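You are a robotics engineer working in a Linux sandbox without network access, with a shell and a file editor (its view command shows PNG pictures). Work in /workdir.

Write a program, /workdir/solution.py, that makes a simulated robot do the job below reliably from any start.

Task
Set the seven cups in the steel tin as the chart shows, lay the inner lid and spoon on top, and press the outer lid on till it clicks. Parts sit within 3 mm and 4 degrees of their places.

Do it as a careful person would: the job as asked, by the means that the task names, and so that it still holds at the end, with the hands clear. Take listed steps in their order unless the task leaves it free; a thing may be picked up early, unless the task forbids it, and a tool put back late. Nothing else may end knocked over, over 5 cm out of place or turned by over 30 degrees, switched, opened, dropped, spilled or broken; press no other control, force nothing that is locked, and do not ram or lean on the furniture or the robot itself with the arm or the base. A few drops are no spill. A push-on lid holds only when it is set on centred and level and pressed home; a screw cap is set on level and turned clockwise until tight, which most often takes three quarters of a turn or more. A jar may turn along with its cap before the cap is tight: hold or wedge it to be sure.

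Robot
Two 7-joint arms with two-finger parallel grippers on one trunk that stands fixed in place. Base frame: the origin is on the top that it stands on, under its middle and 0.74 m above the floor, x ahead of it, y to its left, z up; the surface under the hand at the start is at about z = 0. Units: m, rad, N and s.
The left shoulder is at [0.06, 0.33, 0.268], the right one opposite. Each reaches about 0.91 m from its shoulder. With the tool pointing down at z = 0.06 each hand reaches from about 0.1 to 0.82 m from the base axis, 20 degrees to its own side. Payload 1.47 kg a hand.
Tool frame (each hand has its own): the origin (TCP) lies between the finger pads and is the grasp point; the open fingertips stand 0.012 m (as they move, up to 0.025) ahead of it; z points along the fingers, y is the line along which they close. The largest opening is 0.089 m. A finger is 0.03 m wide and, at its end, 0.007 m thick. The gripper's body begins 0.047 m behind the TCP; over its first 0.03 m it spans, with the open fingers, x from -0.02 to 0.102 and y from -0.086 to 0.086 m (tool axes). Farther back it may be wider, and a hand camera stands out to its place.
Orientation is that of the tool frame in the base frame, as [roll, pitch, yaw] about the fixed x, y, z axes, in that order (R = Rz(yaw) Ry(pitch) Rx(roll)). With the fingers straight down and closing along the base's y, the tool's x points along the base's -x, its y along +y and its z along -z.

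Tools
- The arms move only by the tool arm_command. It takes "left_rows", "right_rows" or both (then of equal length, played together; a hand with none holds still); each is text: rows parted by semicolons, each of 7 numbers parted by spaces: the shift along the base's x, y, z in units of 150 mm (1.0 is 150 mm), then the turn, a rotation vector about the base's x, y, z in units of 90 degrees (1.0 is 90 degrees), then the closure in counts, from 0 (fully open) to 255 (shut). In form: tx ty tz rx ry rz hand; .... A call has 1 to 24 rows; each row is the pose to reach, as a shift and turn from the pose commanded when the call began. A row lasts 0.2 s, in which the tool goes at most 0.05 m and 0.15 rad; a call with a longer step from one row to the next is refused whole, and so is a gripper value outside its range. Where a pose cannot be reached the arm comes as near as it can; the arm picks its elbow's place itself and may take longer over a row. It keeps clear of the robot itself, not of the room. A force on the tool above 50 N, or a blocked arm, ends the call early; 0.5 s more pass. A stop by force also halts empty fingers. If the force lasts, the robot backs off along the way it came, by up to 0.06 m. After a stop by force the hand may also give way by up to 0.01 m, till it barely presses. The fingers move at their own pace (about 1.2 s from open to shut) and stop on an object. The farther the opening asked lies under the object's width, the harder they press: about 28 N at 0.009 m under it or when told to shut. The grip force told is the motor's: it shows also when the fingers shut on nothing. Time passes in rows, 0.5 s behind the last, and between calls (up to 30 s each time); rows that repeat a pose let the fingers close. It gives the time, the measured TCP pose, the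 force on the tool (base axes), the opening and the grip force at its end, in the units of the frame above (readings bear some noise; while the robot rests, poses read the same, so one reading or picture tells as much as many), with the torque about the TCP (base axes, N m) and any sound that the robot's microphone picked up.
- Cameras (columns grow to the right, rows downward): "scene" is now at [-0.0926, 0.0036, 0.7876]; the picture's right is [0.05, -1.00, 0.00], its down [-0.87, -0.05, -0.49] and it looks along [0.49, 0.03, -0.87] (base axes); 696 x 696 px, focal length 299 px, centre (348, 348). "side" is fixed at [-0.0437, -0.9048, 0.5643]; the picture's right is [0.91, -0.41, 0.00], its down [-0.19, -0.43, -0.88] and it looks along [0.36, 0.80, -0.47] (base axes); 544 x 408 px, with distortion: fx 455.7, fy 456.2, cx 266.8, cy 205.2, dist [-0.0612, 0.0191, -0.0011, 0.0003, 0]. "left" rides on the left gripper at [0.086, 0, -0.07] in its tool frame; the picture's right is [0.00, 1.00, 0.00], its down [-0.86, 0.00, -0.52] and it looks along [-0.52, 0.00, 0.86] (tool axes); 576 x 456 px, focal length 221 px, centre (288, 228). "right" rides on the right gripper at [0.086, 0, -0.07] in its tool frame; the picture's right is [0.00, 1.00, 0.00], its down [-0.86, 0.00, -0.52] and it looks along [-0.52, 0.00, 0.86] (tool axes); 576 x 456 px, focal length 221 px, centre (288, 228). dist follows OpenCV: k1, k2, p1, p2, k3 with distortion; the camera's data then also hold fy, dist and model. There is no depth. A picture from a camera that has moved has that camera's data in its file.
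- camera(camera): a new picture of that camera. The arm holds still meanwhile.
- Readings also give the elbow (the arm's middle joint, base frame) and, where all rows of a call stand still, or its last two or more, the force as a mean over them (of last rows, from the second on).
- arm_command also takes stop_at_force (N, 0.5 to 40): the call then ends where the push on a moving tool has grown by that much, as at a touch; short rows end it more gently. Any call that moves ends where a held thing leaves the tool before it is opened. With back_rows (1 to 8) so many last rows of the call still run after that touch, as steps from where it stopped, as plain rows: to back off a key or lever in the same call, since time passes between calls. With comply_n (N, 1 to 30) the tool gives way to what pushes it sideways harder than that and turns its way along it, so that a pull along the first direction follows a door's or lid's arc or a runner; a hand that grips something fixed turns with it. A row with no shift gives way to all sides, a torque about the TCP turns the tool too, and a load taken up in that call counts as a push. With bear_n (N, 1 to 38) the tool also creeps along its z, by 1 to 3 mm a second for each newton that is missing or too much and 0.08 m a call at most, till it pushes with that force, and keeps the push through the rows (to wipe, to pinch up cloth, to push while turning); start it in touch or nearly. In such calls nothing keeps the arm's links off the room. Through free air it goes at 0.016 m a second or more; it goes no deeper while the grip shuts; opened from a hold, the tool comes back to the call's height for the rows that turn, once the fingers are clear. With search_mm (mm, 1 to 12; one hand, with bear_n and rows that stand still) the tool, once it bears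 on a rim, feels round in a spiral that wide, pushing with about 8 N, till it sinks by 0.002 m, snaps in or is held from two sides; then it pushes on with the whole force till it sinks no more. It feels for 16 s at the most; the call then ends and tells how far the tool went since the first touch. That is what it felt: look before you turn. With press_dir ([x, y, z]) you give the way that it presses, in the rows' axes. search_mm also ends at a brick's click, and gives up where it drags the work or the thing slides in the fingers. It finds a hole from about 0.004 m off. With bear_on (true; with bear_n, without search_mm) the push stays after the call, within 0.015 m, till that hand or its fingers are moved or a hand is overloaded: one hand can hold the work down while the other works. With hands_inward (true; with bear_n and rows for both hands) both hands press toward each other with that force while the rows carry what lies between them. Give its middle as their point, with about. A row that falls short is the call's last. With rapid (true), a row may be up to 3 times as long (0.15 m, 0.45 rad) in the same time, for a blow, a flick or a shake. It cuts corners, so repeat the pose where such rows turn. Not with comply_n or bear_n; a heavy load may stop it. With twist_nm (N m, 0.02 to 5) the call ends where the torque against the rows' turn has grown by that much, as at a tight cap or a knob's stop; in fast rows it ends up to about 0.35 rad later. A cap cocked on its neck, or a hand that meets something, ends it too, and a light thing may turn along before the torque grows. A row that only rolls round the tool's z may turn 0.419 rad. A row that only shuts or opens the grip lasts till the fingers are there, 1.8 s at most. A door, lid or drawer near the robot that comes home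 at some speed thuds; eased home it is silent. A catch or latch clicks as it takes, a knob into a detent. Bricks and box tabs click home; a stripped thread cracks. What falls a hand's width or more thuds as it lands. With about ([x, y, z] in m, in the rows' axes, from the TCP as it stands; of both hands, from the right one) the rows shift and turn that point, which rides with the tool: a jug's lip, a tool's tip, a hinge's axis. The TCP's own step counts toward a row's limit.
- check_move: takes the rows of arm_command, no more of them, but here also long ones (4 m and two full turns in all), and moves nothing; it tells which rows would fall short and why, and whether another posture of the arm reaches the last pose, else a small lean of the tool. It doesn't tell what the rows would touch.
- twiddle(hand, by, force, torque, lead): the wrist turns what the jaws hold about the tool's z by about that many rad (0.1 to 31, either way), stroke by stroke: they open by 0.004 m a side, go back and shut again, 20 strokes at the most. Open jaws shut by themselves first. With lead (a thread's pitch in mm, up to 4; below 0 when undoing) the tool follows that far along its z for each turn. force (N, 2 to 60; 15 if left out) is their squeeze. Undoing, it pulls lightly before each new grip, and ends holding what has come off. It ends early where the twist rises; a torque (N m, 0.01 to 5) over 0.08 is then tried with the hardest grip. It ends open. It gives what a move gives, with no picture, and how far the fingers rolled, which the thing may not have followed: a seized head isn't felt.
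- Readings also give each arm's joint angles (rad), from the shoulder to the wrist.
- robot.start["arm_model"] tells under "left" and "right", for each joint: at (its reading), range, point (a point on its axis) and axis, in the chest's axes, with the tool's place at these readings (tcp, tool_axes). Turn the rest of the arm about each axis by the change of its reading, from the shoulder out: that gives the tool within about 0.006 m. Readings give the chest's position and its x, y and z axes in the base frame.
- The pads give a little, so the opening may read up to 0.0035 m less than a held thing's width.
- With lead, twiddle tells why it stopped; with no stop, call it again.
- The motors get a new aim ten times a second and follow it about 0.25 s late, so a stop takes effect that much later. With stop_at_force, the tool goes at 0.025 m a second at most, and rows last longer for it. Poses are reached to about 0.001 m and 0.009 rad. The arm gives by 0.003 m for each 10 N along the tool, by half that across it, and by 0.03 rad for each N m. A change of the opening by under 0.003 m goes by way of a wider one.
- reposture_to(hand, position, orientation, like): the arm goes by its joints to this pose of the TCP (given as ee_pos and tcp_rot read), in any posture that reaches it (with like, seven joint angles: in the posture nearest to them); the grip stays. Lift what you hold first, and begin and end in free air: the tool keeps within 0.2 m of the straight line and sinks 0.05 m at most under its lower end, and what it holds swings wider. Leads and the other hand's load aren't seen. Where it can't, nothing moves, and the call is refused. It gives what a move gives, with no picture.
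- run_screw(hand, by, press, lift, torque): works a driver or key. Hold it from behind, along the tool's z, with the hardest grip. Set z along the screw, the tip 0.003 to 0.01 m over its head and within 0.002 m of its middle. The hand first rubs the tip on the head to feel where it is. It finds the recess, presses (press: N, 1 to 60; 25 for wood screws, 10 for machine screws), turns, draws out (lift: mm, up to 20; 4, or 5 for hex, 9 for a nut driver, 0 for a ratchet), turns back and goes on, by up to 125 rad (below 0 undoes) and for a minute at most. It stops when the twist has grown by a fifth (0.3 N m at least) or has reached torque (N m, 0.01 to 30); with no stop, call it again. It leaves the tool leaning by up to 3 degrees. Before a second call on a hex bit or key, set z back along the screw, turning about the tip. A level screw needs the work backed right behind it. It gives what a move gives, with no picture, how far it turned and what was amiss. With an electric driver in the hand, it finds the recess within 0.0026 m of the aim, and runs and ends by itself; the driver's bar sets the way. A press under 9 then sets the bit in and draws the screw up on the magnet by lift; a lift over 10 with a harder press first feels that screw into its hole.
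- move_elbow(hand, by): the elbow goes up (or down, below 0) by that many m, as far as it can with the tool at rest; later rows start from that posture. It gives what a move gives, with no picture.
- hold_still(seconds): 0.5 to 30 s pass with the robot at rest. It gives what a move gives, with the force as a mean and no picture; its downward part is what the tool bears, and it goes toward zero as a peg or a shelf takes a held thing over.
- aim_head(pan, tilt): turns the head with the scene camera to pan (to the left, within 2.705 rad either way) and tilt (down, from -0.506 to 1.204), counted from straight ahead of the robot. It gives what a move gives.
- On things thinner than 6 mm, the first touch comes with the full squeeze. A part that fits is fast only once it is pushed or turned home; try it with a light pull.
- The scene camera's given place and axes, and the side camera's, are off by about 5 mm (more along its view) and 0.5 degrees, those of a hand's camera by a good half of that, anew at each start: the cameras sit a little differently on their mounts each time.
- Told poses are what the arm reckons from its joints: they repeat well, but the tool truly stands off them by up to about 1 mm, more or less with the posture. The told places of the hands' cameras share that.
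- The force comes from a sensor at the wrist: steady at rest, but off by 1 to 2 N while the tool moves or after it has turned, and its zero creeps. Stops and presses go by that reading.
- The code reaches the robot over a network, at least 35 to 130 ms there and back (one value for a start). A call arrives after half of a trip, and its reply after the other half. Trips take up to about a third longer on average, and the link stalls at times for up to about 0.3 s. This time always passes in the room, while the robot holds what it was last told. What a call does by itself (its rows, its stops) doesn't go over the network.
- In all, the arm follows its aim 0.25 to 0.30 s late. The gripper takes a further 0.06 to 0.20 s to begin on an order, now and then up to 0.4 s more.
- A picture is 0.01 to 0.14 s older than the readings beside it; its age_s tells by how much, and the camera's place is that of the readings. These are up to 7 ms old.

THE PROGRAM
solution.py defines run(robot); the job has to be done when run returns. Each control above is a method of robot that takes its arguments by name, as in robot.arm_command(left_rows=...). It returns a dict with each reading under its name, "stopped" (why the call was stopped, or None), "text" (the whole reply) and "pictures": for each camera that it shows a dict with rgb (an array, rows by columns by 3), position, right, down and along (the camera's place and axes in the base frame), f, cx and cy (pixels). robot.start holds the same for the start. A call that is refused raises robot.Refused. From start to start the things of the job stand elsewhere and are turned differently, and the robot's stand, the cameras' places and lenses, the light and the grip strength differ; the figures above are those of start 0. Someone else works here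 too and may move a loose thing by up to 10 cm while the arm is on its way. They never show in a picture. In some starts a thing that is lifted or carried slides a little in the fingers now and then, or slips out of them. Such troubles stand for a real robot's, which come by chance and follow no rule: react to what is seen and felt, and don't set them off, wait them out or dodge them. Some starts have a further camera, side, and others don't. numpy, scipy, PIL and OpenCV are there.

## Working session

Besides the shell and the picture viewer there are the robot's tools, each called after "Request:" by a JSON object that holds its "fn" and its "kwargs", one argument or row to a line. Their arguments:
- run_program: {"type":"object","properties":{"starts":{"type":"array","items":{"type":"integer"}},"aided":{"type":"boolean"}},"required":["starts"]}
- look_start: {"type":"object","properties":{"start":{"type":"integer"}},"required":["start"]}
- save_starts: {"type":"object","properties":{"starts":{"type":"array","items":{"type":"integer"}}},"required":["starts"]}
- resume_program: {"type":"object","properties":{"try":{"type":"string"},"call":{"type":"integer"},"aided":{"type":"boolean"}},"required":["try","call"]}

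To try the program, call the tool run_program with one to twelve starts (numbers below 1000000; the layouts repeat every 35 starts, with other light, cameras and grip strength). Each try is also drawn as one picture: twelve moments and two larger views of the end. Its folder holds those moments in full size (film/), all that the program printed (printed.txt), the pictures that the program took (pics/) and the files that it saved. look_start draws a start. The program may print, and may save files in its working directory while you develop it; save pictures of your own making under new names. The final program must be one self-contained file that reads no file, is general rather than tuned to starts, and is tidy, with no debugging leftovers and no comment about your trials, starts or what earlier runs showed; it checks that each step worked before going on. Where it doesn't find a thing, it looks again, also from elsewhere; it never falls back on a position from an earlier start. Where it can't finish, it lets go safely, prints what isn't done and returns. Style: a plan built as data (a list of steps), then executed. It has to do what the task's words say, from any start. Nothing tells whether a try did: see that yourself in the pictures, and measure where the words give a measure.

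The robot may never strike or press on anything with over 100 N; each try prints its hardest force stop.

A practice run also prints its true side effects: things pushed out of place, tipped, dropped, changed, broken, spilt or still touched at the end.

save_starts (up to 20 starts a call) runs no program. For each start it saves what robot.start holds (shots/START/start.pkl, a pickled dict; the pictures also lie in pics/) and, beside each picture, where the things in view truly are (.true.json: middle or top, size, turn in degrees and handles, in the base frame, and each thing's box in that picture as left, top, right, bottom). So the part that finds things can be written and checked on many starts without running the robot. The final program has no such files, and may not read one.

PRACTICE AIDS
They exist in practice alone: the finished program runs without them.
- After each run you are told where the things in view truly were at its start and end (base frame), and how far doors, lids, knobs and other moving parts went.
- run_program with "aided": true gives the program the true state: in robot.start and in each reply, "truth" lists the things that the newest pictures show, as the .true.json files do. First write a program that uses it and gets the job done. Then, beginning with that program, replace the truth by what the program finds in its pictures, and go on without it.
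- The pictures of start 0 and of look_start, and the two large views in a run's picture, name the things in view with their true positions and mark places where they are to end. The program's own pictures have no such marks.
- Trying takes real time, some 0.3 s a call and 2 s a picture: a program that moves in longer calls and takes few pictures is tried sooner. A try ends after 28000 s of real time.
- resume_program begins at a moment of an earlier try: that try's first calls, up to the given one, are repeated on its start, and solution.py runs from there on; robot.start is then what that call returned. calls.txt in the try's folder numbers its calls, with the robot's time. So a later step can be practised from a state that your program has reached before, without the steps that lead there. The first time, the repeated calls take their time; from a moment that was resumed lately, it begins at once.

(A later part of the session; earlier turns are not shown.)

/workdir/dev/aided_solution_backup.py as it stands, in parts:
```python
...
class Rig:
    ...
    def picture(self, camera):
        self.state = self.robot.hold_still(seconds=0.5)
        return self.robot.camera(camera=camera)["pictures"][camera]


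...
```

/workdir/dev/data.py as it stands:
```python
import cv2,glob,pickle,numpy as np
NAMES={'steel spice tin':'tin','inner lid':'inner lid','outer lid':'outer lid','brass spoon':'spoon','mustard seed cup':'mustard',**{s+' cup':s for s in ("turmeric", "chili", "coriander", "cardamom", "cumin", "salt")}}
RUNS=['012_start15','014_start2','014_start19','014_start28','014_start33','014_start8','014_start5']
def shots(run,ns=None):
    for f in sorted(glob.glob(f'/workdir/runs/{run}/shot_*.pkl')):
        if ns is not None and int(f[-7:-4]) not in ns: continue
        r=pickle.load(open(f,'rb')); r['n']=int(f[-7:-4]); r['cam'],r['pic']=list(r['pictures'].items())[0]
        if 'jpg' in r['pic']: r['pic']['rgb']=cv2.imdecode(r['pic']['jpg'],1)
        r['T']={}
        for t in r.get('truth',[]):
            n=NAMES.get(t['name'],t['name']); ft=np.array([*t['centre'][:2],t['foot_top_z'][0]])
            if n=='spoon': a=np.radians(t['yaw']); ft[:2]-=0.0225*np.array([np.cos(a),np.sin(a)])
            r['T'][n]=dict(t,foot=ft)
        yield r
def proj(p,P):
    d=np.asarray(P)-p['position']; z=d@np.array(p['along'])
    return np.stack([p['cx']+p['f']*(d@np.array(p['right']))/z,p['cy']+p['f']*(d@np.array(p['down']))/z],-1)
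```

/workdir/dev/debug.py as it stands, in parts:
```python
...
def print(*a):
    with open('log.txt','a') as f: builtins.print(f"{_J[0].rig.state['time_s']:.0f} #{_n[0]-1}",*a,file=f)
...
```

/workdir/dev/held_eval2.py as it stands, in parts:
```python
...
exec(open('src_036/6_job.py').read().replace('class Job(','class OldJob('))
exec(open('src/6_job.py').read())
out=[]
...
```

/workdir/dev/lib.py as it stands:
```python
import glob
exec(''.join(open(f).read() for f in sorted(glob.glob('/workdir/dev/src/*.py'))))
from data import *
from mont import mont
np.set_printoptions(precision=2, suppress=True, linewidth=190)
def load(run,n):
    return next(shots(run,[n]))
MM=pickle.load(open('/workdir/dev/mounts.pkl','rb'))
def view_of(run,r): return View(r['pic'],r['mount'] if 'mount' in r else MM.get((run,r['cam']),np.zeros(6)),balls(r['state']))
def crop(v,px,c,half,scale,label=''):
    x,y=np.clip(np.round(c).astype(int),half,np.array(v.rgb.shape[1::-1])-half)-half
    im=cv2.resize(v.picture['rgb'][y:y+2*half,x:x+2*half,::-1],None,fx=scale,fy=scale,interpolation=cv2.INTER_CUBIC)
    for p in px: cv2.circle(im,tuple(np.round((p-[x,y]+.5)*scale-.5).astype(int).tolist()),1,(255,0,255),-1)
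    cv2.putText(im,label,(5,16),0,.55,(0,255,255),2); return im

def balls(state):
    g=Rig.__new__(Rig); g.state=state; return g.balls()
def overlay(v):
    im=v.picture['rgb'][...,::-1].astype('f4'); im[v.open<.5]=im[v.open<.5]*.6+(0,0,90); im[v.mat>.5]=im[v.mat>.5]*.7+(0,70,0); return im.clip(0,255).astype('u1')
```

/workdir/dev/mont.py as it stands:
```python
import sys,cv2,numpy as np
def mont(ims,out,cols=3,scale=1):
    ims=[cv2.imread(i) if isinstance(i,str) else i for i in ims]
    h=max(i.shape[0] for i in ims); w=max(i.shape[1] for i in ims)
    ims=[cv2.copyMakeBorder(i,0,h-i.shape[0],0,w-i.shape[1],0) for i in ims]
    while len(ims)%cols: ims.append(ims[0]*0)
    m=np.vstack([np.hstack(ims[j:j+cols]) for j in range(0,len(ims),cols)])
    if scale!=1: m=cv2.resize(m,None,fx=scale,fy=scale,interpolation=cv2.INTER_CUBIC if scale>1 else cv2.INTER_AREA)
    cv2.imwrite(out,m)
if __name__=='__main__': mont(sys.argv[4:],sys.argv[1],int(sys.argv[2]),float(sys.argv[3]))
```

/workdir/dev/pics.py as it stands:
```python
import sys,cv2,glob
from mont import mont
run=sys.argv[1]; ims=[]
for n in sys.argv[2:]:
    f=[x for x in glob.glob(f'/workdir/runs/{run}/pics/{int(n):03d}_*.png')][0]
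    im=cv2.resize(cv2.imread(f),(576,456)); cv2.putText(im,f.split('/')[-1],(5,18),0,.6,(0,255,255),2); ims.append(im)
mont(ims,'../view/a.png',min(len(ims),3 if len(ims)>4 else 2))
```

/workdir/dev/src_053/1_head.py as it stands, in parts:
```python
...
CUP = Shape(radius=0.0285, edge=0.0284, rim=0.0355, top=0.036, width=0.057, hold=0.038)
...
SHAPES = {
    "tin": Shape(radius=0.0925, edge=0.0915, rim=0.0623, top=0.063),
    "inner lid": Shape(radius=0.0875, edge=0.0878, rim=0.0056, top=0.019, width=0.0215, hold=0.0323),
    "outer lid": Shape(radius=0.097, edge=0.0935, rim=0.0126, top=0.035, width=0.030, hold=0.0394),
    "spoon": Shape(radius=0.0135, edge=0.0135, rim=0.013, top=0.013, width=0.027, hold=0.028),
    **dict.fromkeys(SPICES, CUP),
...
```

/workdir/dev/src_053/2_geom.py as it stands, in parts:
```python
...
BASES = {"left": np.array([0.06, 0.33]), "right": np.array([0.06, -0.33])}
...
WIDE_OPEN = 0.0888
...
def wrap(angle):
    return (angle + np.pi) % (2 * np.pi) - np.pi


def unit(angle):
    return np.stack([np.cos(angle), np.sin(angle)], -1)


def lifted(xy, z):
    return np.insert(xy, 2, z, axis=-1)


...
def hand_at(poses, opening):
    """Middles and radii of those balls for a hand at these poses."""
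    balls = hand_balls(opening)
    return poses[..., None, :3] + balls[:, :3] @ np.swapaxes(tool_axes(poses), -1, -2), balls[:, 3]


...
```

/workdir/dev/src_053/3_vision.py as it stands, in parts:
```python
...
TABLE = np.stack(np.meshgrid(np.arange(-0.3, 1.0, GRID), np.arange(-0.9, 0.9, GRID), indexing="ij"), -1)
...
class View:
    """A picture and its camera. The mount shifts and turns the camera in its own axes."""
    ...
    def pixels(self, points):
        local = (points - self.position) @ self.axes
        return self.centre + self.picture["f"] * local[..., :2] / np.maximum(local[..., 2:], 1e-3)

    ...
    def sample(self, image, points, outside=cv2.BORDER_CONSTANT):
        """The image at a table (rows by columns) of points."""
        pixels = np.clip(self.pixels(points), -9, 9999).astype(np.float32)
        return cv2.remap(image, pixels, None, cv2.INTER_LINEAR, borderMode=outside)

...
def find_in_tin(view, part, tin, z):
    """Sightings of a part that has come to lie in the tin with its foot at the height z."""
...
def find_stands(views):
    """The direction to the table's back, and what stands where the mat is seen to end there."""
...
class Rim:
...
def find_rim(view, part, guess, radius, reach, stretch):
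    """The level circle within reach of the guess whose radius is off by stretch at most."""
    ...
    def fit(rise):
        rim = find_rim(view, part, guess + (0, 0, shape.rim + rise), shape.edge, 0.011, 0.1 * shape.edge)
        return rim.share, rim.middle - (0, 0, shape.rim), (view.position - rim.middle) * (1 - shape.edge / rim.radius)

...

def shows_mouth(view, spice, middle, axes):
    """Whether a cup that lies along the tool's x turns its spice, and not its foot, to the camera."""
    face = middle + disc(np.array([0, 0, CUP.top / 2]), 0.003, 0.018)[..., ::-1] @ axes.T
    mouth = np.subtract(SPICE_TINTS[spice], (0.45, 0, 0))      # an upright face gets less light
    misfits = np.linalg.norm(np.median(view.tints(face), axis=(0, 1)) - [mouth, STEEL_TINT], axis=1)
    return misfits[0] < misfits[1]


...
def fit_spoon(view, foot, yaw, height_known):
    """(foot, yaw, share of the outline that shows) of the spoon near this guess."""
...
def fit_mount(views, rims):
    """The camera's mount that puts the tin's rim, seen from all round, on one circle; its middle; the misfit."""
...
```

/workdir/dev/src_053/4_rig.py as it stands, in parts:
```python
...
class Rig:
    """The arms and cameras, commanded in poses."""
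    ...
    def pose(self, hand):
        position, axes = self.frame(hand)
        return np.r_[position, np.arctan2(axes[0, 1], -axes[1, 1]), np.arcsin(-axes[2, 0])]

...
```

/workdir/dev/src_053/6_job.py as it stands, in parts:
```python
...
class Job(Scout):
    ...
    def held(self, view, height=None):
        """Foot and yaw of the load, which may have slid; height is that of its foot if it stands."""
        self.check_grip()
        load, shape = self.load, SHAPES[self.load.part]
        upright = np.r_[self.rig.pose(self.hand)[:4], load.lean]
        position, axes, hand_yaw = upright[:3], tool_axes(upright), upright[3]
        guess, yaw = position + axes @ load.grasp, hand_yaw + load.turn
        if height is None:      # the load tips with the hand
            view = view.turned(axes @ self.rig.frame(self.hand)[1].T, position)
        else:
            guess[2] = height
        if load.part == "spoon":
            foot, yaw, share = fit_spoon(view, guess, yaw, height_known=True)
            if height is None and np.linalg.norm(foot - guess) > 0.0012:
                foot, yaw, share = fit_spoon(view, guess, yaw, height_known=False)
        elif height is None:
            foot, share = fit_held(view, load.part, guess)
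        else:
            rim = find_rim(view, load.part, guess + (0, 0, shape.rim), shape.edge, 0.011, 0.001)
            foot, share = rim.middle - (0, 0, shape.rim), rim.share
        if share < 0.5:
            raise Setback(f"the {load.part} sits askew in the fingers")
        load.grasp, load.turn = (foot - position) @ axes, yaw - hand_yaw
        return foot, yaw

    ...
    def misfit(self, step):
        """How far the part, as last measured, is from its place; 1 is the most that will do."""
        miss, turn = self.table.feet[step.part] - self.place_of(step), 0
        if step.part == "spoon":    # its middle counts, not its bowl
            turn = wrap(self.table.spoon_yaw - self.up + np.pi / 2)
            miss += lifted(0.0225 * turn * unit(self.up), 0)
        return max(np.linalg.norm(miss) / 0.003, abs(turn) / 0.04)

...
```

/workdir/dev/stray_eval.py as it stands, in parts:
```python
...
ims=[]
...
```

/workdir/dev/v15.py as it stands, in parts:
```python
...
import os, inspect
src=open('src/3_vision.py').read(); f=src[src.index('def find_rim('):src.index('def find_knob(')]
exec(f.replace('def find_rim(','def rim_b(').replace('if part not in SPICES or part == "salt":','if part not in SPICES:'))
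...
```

```bash
cd /workdir/dev; cat > un.py <<'E'
from lib import *
import json
def upics(run): return sorted(f for f in glob.glob(f'/workdir/runs/{run}/pics/*.png') if 'side' not in f)
def uview(f,mounts={},opening=WIDE_OPEN):
    p=json.load(open(f[:-3]+'json')); p['rgb']=cv2.imread(f)[...,::-1].copy(); cam=f[:-4].split('_')[-1]
    p['position']=np.array(p['position'])
    b=(np.array([[0,0,-9.]]),np.array([.001]))
    if cam in BASES:
        r,d,a=(np.array(p[k]) for k in('right','down','along'))
        x=-0.857*d-0.515*a; z=-0.515*d+0.857*a; pos=p['position']-0.086*x+0.07*z
        b=hand_at(np.r_[pos,np.arctan2(r[0],-r[1]),np.arcsin(-x[2])],opening)
    v=View(p,mounts.get(cam,np.zeros(6)),b); v.cam=cam; v.n=int(f.split('/')[-1].split('_')[0]); return v
def uget(run,n,mounts={},opening=WIDE_OPEN): return uview(glob.glob(f'/workdir/runs/{run}/pics/{n:03d}_*.png')[0],mounts,opening)
def ustate(run,tin):
    V=[uview(f) for f in upics(run)[:16]]
    up,st=find_stands([v for v in V[:7]]+[V[15]])
    M={}
    for hand in BASES:
        views=[v for v in V[7:] if v.cam==hand][:4]; middle=np.array(tin); t=SHAPES['tin']
        for reach,stretch in((.016,.005),(.004,.002)):
            rims=[find_rim(v,'tin',lifted(middle,t.rim),t.edge,reach,stretch) for v in views]
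            M[hand],middle,mis=fit_mount(views,rims)
    return up,st,M
E
cat > g1043.py <<'E'
from un import *
run='053_start1043'; tin=np.array([.14,-.153])
up,st,M=ustate(run,tin); print(up,M); pickle.dump((up,st,M),open('s1043.pkl','wb'))
t=SHAPES['tin']; ims=[]
for n in (697,706,710,724,728,732,739,753,757,771,784,810,819,823,838,842,894,902,906,921,925):
    v=uget(run,n,M,.035 if n in(697,810,894) else WIDE_OPEN)
    rim=find_rim(v,'tin',lifted(tin,t.rim),t.edge,.009,.001); c=rim.middle[:2]
    place=lifted(c+(-.049,.0225),.043)
    foot,yaw,share=fit_spoon(v,place,-np.pi/2,True)
    S=find_in_tin(v,'spoon',lifted(c,0),.043)
    out=f"{n} {v.cam} tin {c*1000} {rim.share:.2f} | fit {(foot-place)[:2]*1000} {np.degrees(yaw)+90:.1f} share {share:.2f} |"
    for s in S:
        foot,yaw,share=fit_spoon(v,s.foot,s.yaw,True); out+=f" S {(foot-place)[:2]*1000} {np.degrees(yaw)+90:.1f} {share:.2f}"
    print(out)
E
./py g1043.py
```

```text
0.004338367698111023 {'left': array([-0., -0., -0.,  0.,  0.,  0.]), 'right': array([-0.  ,  0.  ,  0.  ,  0.01, -0.01, -0.  ])}
697 left tin [ 140.31 -152.68] 0.97 | fit [ 0.6 -2.2] -1.7 share 0.44 |
706 left tin [ 139.88 -152.67] 1.11 | fit [ 0.2 -1.6] -0.6 share 0.45 |
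710 left tin [ 140.5  -152.82] 1.12 | fit [ 0.6 -0.4] -2.9 share 1.00 | S [ 0.63 -0.38] -2.9 1.00
724 right tin [ 139.55 -153.89] 0.99 | fit [ 0.4 -0.2] -3.6 share 1.00 | S [ 0.29 -0.25] -3.5 1.00
728 right tin [ 139.71 -154.01] 0.87 | fit [ 0.2 -0.6] -3.7 share 1.00 | S [ 0.16 -0.6 ] -3.6 1.00
732 right tin [ 139.66 -154.26] 1.00 | fit [ 0.4 -0.4] -3.7 share 0.98 | S [ 0.28 -0.31] -3.6 1.00
739 right tin [ 139.23 -153.19] 0.75 | fit [0.9 0. ] -3.2 share 0.98 | S [0.89 0.05] -3.2 0.98
753 right tin [ 139.34 -153.53] 0.85 | fit [ 0.4 -0.2] -3.6 share 1.00 | S [ 0.31 -0.07] -3.6 1.00 S [ 0.31 -0.07] -3.6 1.00
757 right tin [ 139.02 -153.67] 1.04 | fit [0.8 0.2] -3.7 share 1.00 | S [0.61 0.3 ] -3.5 1.00 S [0.61 0.3 ] -3.5 1.00
771 right tin [ 138.97 -151.53] 0.96 | fit [  9.  -12.4] -9.9 share 0.02 |
784 left tin [ 139.47 -152.04] 0.92 | fit [-13.7 -16.7] -7.3 share 0.00 |
810 left tin [ 140.31 -152.87] 0.95 | fit [ 0.7 -1.7] -1.3 share 0.54 |
819 left tin [ 139.85 -152.77] 1.12 | fit [ 0.6 -1.6] -0.9 share 0.47 |
823 left tin [ 140.33 -152.63] 1.11 | fit [ 1.3 -0.4] -2.7 share 1.00 | S [ 1.13 -0.33] -2.7 1.00
838 right tin [ 139.28 -153.69] 0.79 | fit [0.6 0.2] -3.0 share 1.00 | S [0.65 0.08] -3.2 1.00 S [0.65 0.08] -3.2 1.00
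842 right tin [ 139.28 -154.01] 1.05 | fit [0.9 0.2] -3.4 share 1.00 | S [0.81 0.14] -3.4 1.00 S [0.81 0.14] -3.4 1.00
894 left tin [ 140.24 -152.94] 0.99 | fit [ 0.9 -1.1] -1.6 share 0.45 |
902 left tin [ 140.2  -152.49] 1.12 | fit [ 0.4 -1. ] 0.0 share 0.47 |
906 left tin [ 140.17 -152.73] 1.10 | fit [0.9 0.2] -2.6 share 1.00 | S [1.01 0.25] -2.7 1.00
921 right tin [ 139.45 -153.64] 0.80 | fit [0.6 0.9] -3.0 share 1.00 | S [0.64 0.88] -2.9 1.00 S [0.64 0.88] -2.9 1.00
925 right tin [ 139.42 -153.81] 1.04 | fit [0.8 0.6] -3.2 share 1.00 | S [0.78 0.53] -3.2 1.00 S [0.78 0.53] -3.2 1.00
```

```bash
cd /workdir/dev; ./py pics.py 053_start1043 673 677 683 686 690 697; cat glare_eval.py | head -40; cat sp_yaw.py | head -30
```

```text
from lib import *
import os,sys
S=SHAPES['inner lid']; out=[]
for d in sorted(glob.glob('/workdir/runs/03[0369]*')+glob.glob('/workdir/runs/02[678]*')):
    run=os.path.basename(d)
    for f in sorted(glob.glob(d+'/shot_*.pkl'))[55:]:
        r0=pickle.load(open(f,'rb'))
        if r0['load'] or r0['where'] not in('carry','lay','look_in_tin','views_into_tin') or 'inner lid' in r0['packed']: continue
        T=[t for t in r0['truth'] if t['name']=='inner lid']
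        if not T or T[0]['centre'][2]<.04: continue
        r=load(run,int(f[-7:-4])); v=view_of(run,r); t=r['T']['inner lid']['foot']
        g=lifted(r['feet']['tin'][:2],.04)
        foot,share=find_knob(v,g)
        grey=v.sample(v.rgb.min(2),disc(g+(0,0,S.top),.002,.016))
        rim=find_rim(v,'inner lid',g+(0,0,S.rim),S.edge,.004,.001)
        out.append((run,r['n'],share,np.linalg.norm((foot-t)[:2])*1000,(grey>240).mean(),rim.share,np.linalg.norm((rim.middle-t)[:2])*1000))
for o in sorted(out,key=lambda o:o[2])[:14]: print(o[0],o[1],np.array(o[2:]))
A=np.array([o[2:] for o in out]); print(len(A)); print(np.percentile(A,[0,10,50,90,100],axis=0))
from lib import *
import os
for run in [os.path.basename(p) for d in('030','033','036') for p in sorted(glob.glob(f'/workdir/runs/{d}_*'))]:
    n=len(glob.glob(f'/workdir/runs/{run}/shot_*')); o=''
    for r in shots(run,range(n-16,n)):
        T=r['T']
        if 'spoon' not in T or T['spoon']['foot'][2]<.03 or r['cam']=='scene': continue
        v=view_of(run,r); t=T['spoon']; up=round(np.degrees(r['up'])/45)*45
        if r['where'] in('aim','carry') and not(r['load'] and r['load'][0]!='spoon'):
            f,y,s=fit_spoon(v,t['foot'],np.radians(t['yaw']),True)
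            o+=f" | {r['where']} z{t['foot'][2]*1000:.0f} true {t['yaw']+90-up:.0f} seen {wrap(y+np.pi/2-np.radians(up))*57.3:.1f} t{t['tilt']}"
    print(run[4:],f"up {np.degrees(r['up'])-up:.1f}",o)
```

View /workdir/view/a.png

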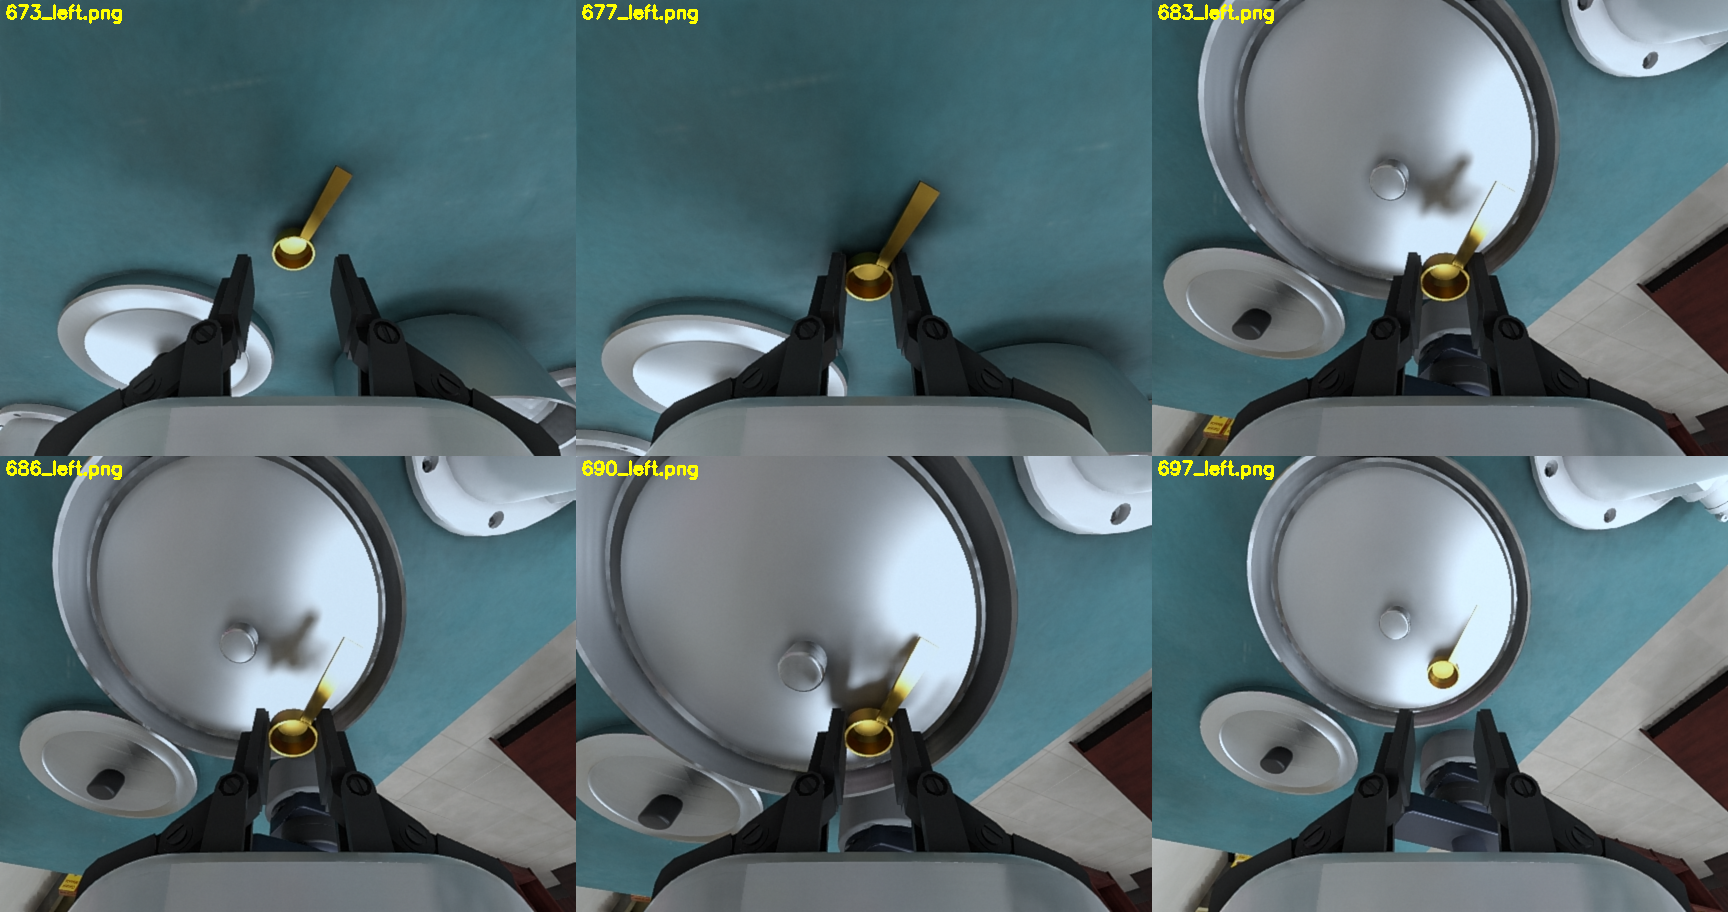

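```bash
cd /workdir/dev; cat > g1043b.py <<'E'
from un import *
run='053_start1043'; up,st,M=pickle.load(open('s1043.pkl','rb'))
def hp(v):
    p=v.picture; r,d,a=(np.array(p[k]) for k in('right','down','along'))
    x=-0.857*d-0.515*a; z=-0.515*d+0.857*a; return p['position']-0.086*x+0.07*z,np.arctan2(r[0],-r[1])
for seq in ((677,683,686,690),(792,798,802),(877,883,887)):
    turn=-.5;g=None
    for n in seq:
        v=uget(run,n,M,.027); pos,hy=hp(v); guess=pos-(0,0,.028)
        best=max((fit_spoon(v,guess,hy+t,True) for t in ([turn] if g else (-.5,.5))),key=lambda f:f[2]); g=1
        foot,yaw,share=best; turn=wrap(yaw-hy)
        print(n,(foot-guess)*1000,'turn %.1f share %.2f'%(np.degrees(turn),share))
E
./py g1043b.py; grep -h "held spoon" ../runs/0[2-5]*/log.txt | awk '{print $6}' | sort -n | uniq -c | head -30 | tr '\n' ';'
```

```text
677 [-0.6  0.   0. ] turn -28.6 share 1.00
683 [-0.3  0.3  0. ] turn -27.6 share 0.75
686 [-0.4  0.4  0. ] turn -27.4 share 0.75
690 [-0.4  0.2  0. ] turn -27.1 share 0.74
792 [ 0.2 -0.8  0. ] turn -28.9 share 1.00
798 [ 0.2 -0.4  0. ] turn -27.4 share 0.75
802 [ 0.  -0.8  0. ] turn -26.9 share 0.72
877 [0.  0.4 0. ] turn -29.5 share 1.00
883 [-0.4  0.6  0. ] turn -29.5 share 0.74
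887 [-0.6  0.4  0. ] turn -29.2 share 0.71
      1 0.52;      1 0.58;      2 0.59;      1 0.6;      1 0.61;      4 0.62;      1 0.63;      1 0.64;      1 0.65;      3 0.66;      3 0.67;      4 0.68;      1 0.69;      5 0.7;      2 0.71;      6 0.72;      5 0.74;      2 0.75;      4 0.76;      2 0.77;      1 0.79;      1 0.83;      5 0.84;      7 0.86;     12 0.88;      1 0.89;      2 0.9;      1 0.91;      6 0.93;      2 0.95;
```

```bash
cd /workdir/dev; cat > sp_yaw2.py <<'E'
from lib import *
import os
for d in sorted(glob.glob('/workdir/runs/*_start*')):
    run=os.path.basename(d); fs=sorted(glob.glob(d+'/shot_*'))
    if len(fs)<60: continue
    o=''; 
    for f in fs[-22:]:
        r0=pickle.load(open(f,'rb')); cam=list(r0['pictures'])[0]
        if cam=='scene' or 'mount' not in r0: continue
        hold=r0['load'] and r0['load'][0]=='spoon'
        if not(hold or o and not r0['load']): continue
        r=load(run,int(f[-7:-4]))
        if 'spoon' not in r['T']: continue
        v=view_of(run,r); t=r['T']['spoon']; g=Rig.__new__(Rig); g.state=r['state']; hy=g.pose(cam)[3]
        fo,y,s=fit_spoon(v,t['foot'],np.radians(t['yaw']),True)
        up=round(np.degrees(r['up'])/45)*45
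        if hold: o+=f" {np.degrees(wrap(y-hy)):.1f}/{s:.2f}"; last=np.degrees(y)+90-up
        else: o+=f" | last {last:.1f} after {np.degrees(y)+90-up:.1f}/{s:.2f} true {t['yaw']+90-up:.0f} up {np.degrees(r['up'])-up:.1f}"; break
    if o: print(run[4:],o)
E
./py sp_yaw2.py | awk '{split($2,a,"/"); m=1; for(i=2;i<=NF;i++){if($i=="|")break; split($i,b,"/"); if(b[2]<m)m=b[2]}; if (m<0.88 || a[1]>20 || a[1]<-20) print}' | cut -c1-150 | head -50
```

```text
start141  -28.6/1.00 -28.1/0.91 -27.9/0.93 | last 0.6 after -2.0/1.00 true -2 up 0.0
start142  28.6/1.00 | last -35.0 after 58.0/1.00 true 58 up -0.2
start167  -29.0/1.00 -27.3/0.75 -28.3/0.74 -27.6/0.74 | last 0.1 after -2.0/1.00 true -2 up 0.0
start168  -179.0/1.00 | last 178.6 after -28.0/1.00 true -28 up 0.0
start176  -27.2/0.72 | last -0.1 after -12.4/0.93 true -13 up -0.5
start183  28.2/0.96 | last 14.0 after 58.1/1.00 true 59 up 0.0
start187  -14.4/1.00 -12.6/0.86 -12.6/1.00 | last 0.7 after 0.0/1.00 true 0 up 0.3
start188  -13.9/1.00 -12.5/0.86 -12.9/0.72 -12.6/0.91 | last -0.3 after 0.3/1.00 true 0 up 0.0
start194  -14.2/1.00 -11.2/0.86 -11.3/0.86 -11.2/0.86 | last 0.6 after 0.0/1.00 true 0 up 0.1
start202  -28.6/1.00 -27.2/0.72 -27.5/0.72 -27.1/0.74 | last 0.7 after -2.1/1.00 true -3 up 0.0
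start203  -28.6/1.00 -27.5/0.68 -27.9/0.70 -27.1/0.72 | last 0.7 after -1.9/0.68 true -3 up 0.0
start207  -0.7/1.00 -1.3/0.84 -0.8/0.86 | last 0.0 after 0.6/1.00 true 0 up 0.0
start210  -14.6/1.00 -12.5/0.86 -12.3/0.82 | last 0.3 after -0.3/1.00 true 0 up 0.2
start215  -14.4/1.00 -13.7/0.86 -14.1/0.88 -13.7/0.93 | last 0.1 after -0.3/1.00 true 0 up 0.0
start216  -14.8/0.97 -14.6/1.00 -14.3/1.00 -11.5/0.86 | last 2.9 after -0.7/1.00 true -1 up 0.0
start221  -14.3/1.00 -12.2/1.00 -12.0/0.86 -12.0/0.86 | last 0.0 after -0.7/1.00 true -1 up -0.2
start232  -28.6/1.00 | last 118.0 after 114.6/1.00 true 114 up 0.1
start236  -19.0/0.66 -16.4/0.64 -17.5/0.70 -16.5/0.76 -16.8/0.63 -16.8/0.69 -16.6/0.63 -17.3/0.75 | last -2.2 after 8.6/0.79 true 11 up 0.2
start237  -28.9/0.96 -27.8/0.74 -27.4/0.75 | last 1.3 after -1.1/0.96 true -2 up 0.2
start238  -28.2/0.97 | last 0.3 after -0.4/0.62 true -2 up 0.0
```

```bash
cd /workdir/dev; python3 - <<'E'
p='src/6_job.py'; s=open(p).read()
old='''            foot, yaw, share = fit_spoon(view, guess, yaw, height_known=True)
            if height is None and np.linalg.norm(foot - guess) > 0.0012:
                foot, yaw, share = fit_spoon(view, guess, yaw, height_known=False)
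'''
new='''            foot, found, share = fit_spoon(view, guess, yaw, height_known=True)
            if height is None and np.linalg.norm(foot - guess) > 0.0012:
                foot, found, share = fit_spoon(view, guess, found, height_known=False)
            if share > 0.8 or abs(found - yaw) > 0.05:      # glare on the handle feigns a slight turn
                yaw = found
'''
assert old in s; s=s.replace(old,new)
old="abs(turn) / 0.04)"; assert old in s; s=s.replace(old,"abs(turn) / 0.055)")
open(p,'w').write(s)
p='src/3_vision.py'; s=open(p).read()
new='''def fit_propped(views, part, prop, reach, height):
    """(foot, direction and angle of the slope, share of the edges that shows) of a lid that has come to rest askew.

    It rests on a round edge at that height, and at that reach from the point prop.
    """
    shape, rays = SHAPES[part], unit(np.arange(24) * np.pi / 12)

    def shares(tries, blur):
        turns = Rotation.from_euler("yz", tries[:, [4, 3]]).as_matrix().swapaxes(1, 2)
        inside, outside = (tries[:, None, :3] + np.vstack([lifted((shape.radius + out) * rays, shape.rim),
                                                           lifted((shape.width / 2 + out) * rays[::2], shape.top)])
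                           @ turns for out in (-blur, blur))
        shown = np.hstack([view.sample(view.open, outside) for view in views])
        steps = np.hstack([view.sample(view.rgb[..., 0], inside) - view.sample(view.rgb[..., 0], outside)
                           for view in views])
        return (shown * np.tanh(np.abs(steps) / 20)).sum(1) / np.maximum(shown.sum(1), 0.7 * shown.shape[1])

    def refined(tries):
        nudges = np.array(list(product((-1, 0, 1), repeat=5))) * (1, 1, 1, 25, 12)
        for blur in (0.004, 0.003, 0.003, 0.002, 0.002, 0.0015, 0.0015):
            found = shares(tries, blur)
            best = tries[found.argmax()]
            tries = best + nudges * blur / 2
        return best[:3], *best[3:], found.max()

    offsets = np.array(list(product(np.arange(-0.19, 0.19, 0.004), repeat=2)))
    offsets = offsets[np.linalg.norm(offsets, axis=1) < reach + shape.radius]
    fits = []
    for slope in np.arange(0, 0.75, 0.06):
        z = height - (np.linalg.norm(offsets, axis=1) - reach) * np.tan(slope)
        tries = np.c_[prop[:2] + offsets, z, np.arctan2(*offsets.T[::-1]), np.full(len(z), slope)]
        fits.append(refined(tries[z > shape.radius * np.sin(slope) - 0.01]))
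    return max(fits, key=lambda fit: fit[-1])


'''
s=s.replace("def shows_mouth(",new+"def shows_mouth(")
open(p,'w').write(s)
E
cat > g1036.py <<'E'
from un import *
import time
run='053_start1036'; tin=np.array([.214,-.066,0])
up,st,M=ustate(run,tin[:2]); pickle.dump((up,st,M),open('s1036.pkl','wb'))
V={n:uget(run,n,M) for n in(579,583,594,598)}; ims=[]
for ns in((579,583),(594,598),(579,583,594,598)):
    t=time.time(); f=fit_propped([V[n] for n in ns],'outer lid',tin,.0925,.053)
    print(ns,f[0]*1000,np.degrees(f[1:3]),f[3],time.time()-t)
S=SHAPES['outer lid']; R=Rotation.from_euler('yz',[f[2],f[1]]).as_matrix(); rays=unit(np.arange(48)*np.pi/24)
for v in V.values():
    im=v.picture['rgb'][...,::-1].copy()
    for p in v.pixels(f[0]+np.vstack([lifted(S.radius*rays,S.rim),lifted(.015*rays[::4],S.top)])@R.T): cv2.circle(im,tuple(p.round().astype(int).tolist()),1,(255,0,255),-1)
    ims.append(im)
mont(ims,'../view/a.png',2)
E
./py g1036.py
```

```text
(579, 583) [231.    57.    36.09] [85.74 23.03] 0.89001197 1.1187801361083984
(594, 598) [230.    55.75  35.36] [83.71 24.24] 0.67577904 1.0724680423736572
(579, 583, 594, 598) [231.    57.75  34.7 ] [85.9  23.38] 0.74460536 1.9145152568817139
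```

View /workdir/view/a.png

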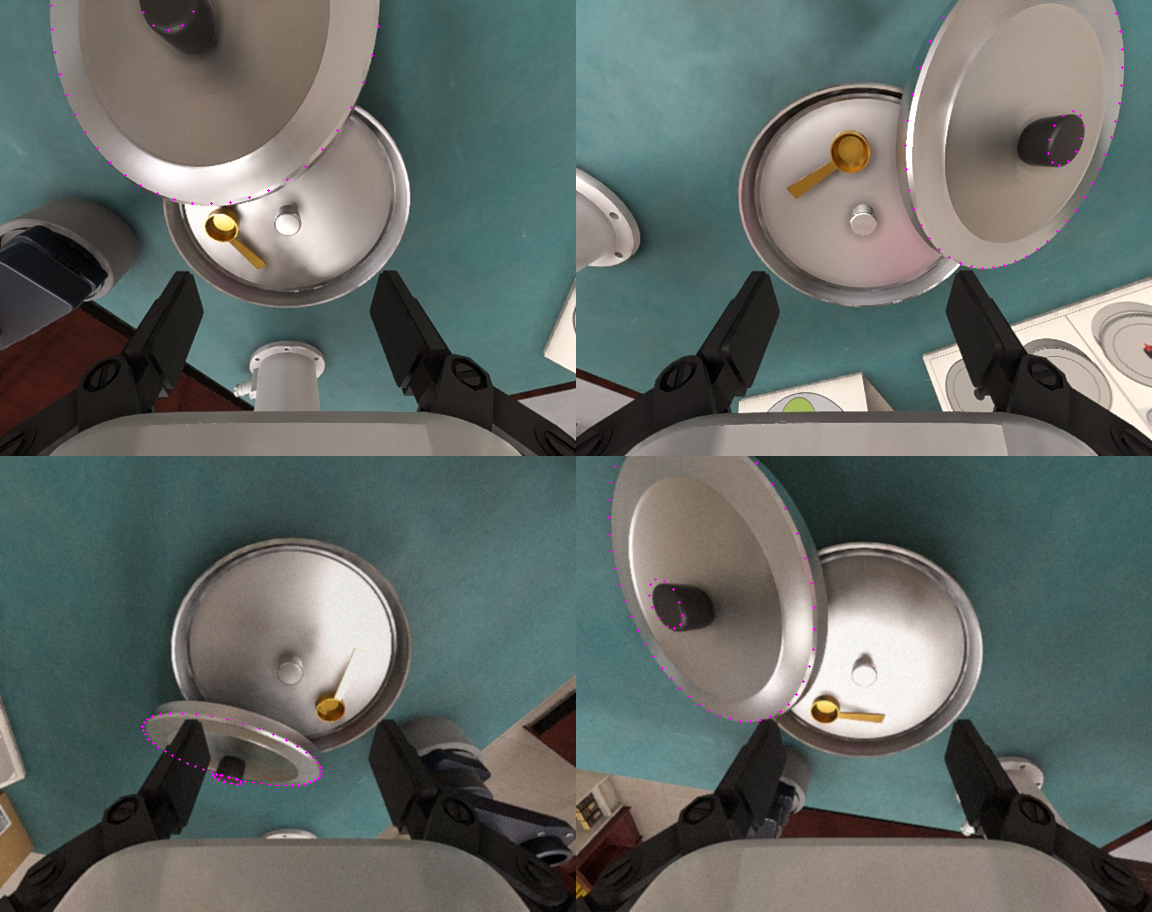

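```bash
cd /workdir/dev; python3 - <<'E'
p='src/3_vision.py'; s=open(p).read()
a=s.index("def fit_propped("); b=s.index("def shows_mouth(")
new='''def fit_edges(views, edges, normals, tries, freedom):
    """(foot, direction, slope, share of the edges that shows) of a body, from the best of these tries.

    A try is a foot, a direction and the slope down in that direction; freedom tells how far each may yet change.
    """
    def shares(tries, blur):
        turns = Rotation.from_euler("yz", tries[:, [4, 3]]).as_matrix().swapaxes(1, 2)
        inside, outside = (tries[:, None, :3] + (edges + out * normals) @ turns for out in (-blur, blur))
        shown = np.hstack([view.sample(view.open, outside) for view in views])
        steps = np.hstack([view.sample(view.rgb[..., 0], inside) - view.sample(view.rgb[..., 0], outside)
                           for view in views])
        return (shown * np.tanh(np.abs(steps) / 20)).sum(1) / np.maximum(shown.sum(1), 0.7 * shown.shape[1])

    nudges = np.unique(np.array(list(product((-1, 0, 1), repeat=5))) * freedom, axis=0)
    for blur in (0.004, 0.003, 0.003, 0.002, 0.002, 0.0015, 0.0015):
        found = shares(tries, blur)
        best = tries[found.argmax()]
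        tries = best + nudges * blur / 2
    return best[:3], *best[3:], found.max()


def fit_propped(views, part, prop, base):
    """The same for a lid that has come to rest on the part prop, whose foot is at base."""
    lid, under, rays = SHAPES[part], SHAPES[prop], unit(np.arange(24) * np.pi / 12)
    edges = np.vstack([lifted(lid.radius * rays, 0.7 * lid.rim), lifted(lid.width / 2 * rays[::2], lid.top)])
    offsets = np.array(list(product(np.arange(-0.19, 0.19, 0.004), repeat=2)))
    beyond = np.linalg.norm(offsets, axis=1)[:, None] - (under.radius, under.width / 2)     # its rim and its knob
    fits = []
    for slope in np.arange(0, 0.75, 0.06):
        z = np.where(beyond < lid.radius, (under.rim, under.top) - beyond * np.tan(slope), -1).max(1) - 0.7 * lid.rim
        tries = np.c_[base[:2] + offsets, z, np.arctan2(*offsets.T[::-1]), np.full(len(z), slope)]
        tries = tries[z > lid.radius * np.sin(slope) - 0.01]
        if len(tries):
            fits.append(fit_edges(views, edges, lifted(np.vstack([rays, rays[::2]]), 0), tries, (1, 1, 1, 25, 12)))
    return max(fits, key=lambda fit: fit[-1])


def fit_lying(views, feet):
    """The same for a cup that lies on its side at one of these places."""
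    ends = np.array(list(product((-1, 1), np.linspace(-1.1, 1.1, 12))))
    edges = np.c_[CUP.top / 2 * ends[:, 0], CUP.radius * np.sin(ends[:, 1]), CUP.radius * (1 + np.cos(ends[:, 1]))]
    fits = [fit_edges(views, edges, ends[:, :1] * (1, 0, 0), np.c_[feet, np.tile((axis, 0), (len(feet), 1))],
                      (1, 1, 0, 35, 0)) for axis in np.arange(0, np.pi, 0.15)]
    return max(fits, key=lambda fit: fit[-1])


'''
s=s[:a]+new+s[b:]
open(p,'w').write(s)
E
cat > g1038.py <<'E'
from un import *
import time
run='053_start1038'; tin=np.array([.292,.051,0])
up,st,M=ustate(run,tin[:2]); pickle.dump((up,st,M),open('s1038.pkl','wb'))
V={n:uget(run,n,M) for n in(109,114,127,131)}; ims=[]
feet=lifted(TABLE[np.linalg.norm(TABLE-tin[:2],axis=-1)<.07],.004)
for ns in((109,),(114,),(127,),(109,114),(127,131),(109,114,127,131)):
    t=time.time(); f=fit_lying([V[n] for n in ns],feet)
    print(ns,f[0]*1000,np.degrees(f[1:3]),f[3],time.time()-t)
g=fit_lying(list(V.values()),feet[np.linalg.norm(feet-f[0],axis=1)>.045]); print('elsewhere',g)
R=Rotation.from_euler('yz',[f[2],f[1]]).as_matrix()
ends = np.array(list(product((-1, 1), np.linspace(-1.1, 1.1, 12))))
edges = np.c_[CUP.top / 2 * ends[:, 0], CUP.radius * np.sin(ends[:, 1]), CUP.radius * (1 + np.cos(ends[:, 1]))]
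for v in V.values():
    ims.append(crop(v,v.pixels(f[0]+edges@R.T),v.pixels(f[0]+(0,0,.03)),70,3))
mont(ims,'../view/a.png',4)
run='053_start1036'; tin=np.array([.214,-.066,0]); up,st,M=pickle.load(open('s1036.pkl','rb'))
f=fit_propped([uget(run,n,M) for n in(579,583)],'outer lid','tin',tin); print(f[0]*1000,np.degrees(f[1:3]),f[3])
E
./py g1038.py; cat stray_eval.py | head -30; ls ../runs | grep "^04[1-6]"  | tr '\n' ' '
```

```text
(109,) [281.75 101.     4.  ] [106.21   0.  ] 0.90888214 0.3001546859741211
(114,) [277.5 100.    4. ] [100.7   0. ] 0.8530965 0.2769758701324463
(127,) [290.5  83.5   4. ] [29.36  0.  ] 0.75735784 0.2844350337982178
(109, 114) [282. 101.   4.] [105.14   0.  ] 0.8299529 0.5343050956726074
(127, 131) [282.    99.75   4.  ] [100.05   0.  ] 0.8151739 0.587266206741333
(109, 114, 127, 131) [280.5 100.    4. ] [102.56   0.  ] 0.7608164 0.9390771389007568
elsewhere (array([0.33, 0.11, 0.  ]), np.float64(1.0062499999999999), np.float64(0.0), np.float32(0.6451281))
[230.    56.    39.32] [87.53 21.31] 0.84689987
from lib import *
import sys
ims=[]
for a in sys.argv[1:]:
    run,n=a.split(':'); r=load(run,int(n))
    v=view_of(run,r); feet={k:f for k,f in r['feet'].items() if not(k in r['T'] and r['T'][k]['tilt']>20)}
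    T=[np.array(t['centre'])*1000 for k,t in r['T'].items() if t['tilt']>20 and k in SPICES]
    for f in find_strays(v,feet):
        g,ax,sh=fit_toppled(v,f); print(a,T,f*1000,g*1000,round(np.degrees(ax)),round(sh,2))
        an=np.linspace(-1.5,1.5,15); arc=CUP.radius*np.c_[0*an,np.sin(an),1+np.cos(an)]
        P=g+np.vstack([arc+(.018,0,0),arc-(.018,0,0)])@Rotation.from_euler('z',ax).as_matrix().T
        ims.append(crop(v,v.pixels(P),v.pixels(g+(0,0,.03)),70,2,f'{a[9:]} {sh:.2f}'))
mont(ims,'../view/a.png',min(len(ims),5))
041_start225 041_start226 041_start227 042_start225 042_start226 042_start227 043_start228 043_start229 043_start230 043_start231 044_start1004 044_start1009 044_start232 044_start233 044_start234 044_start235 045_start236 045_start237 045_start238 045_start239 046_start236 046_start237 046_start238 046_start239 
```

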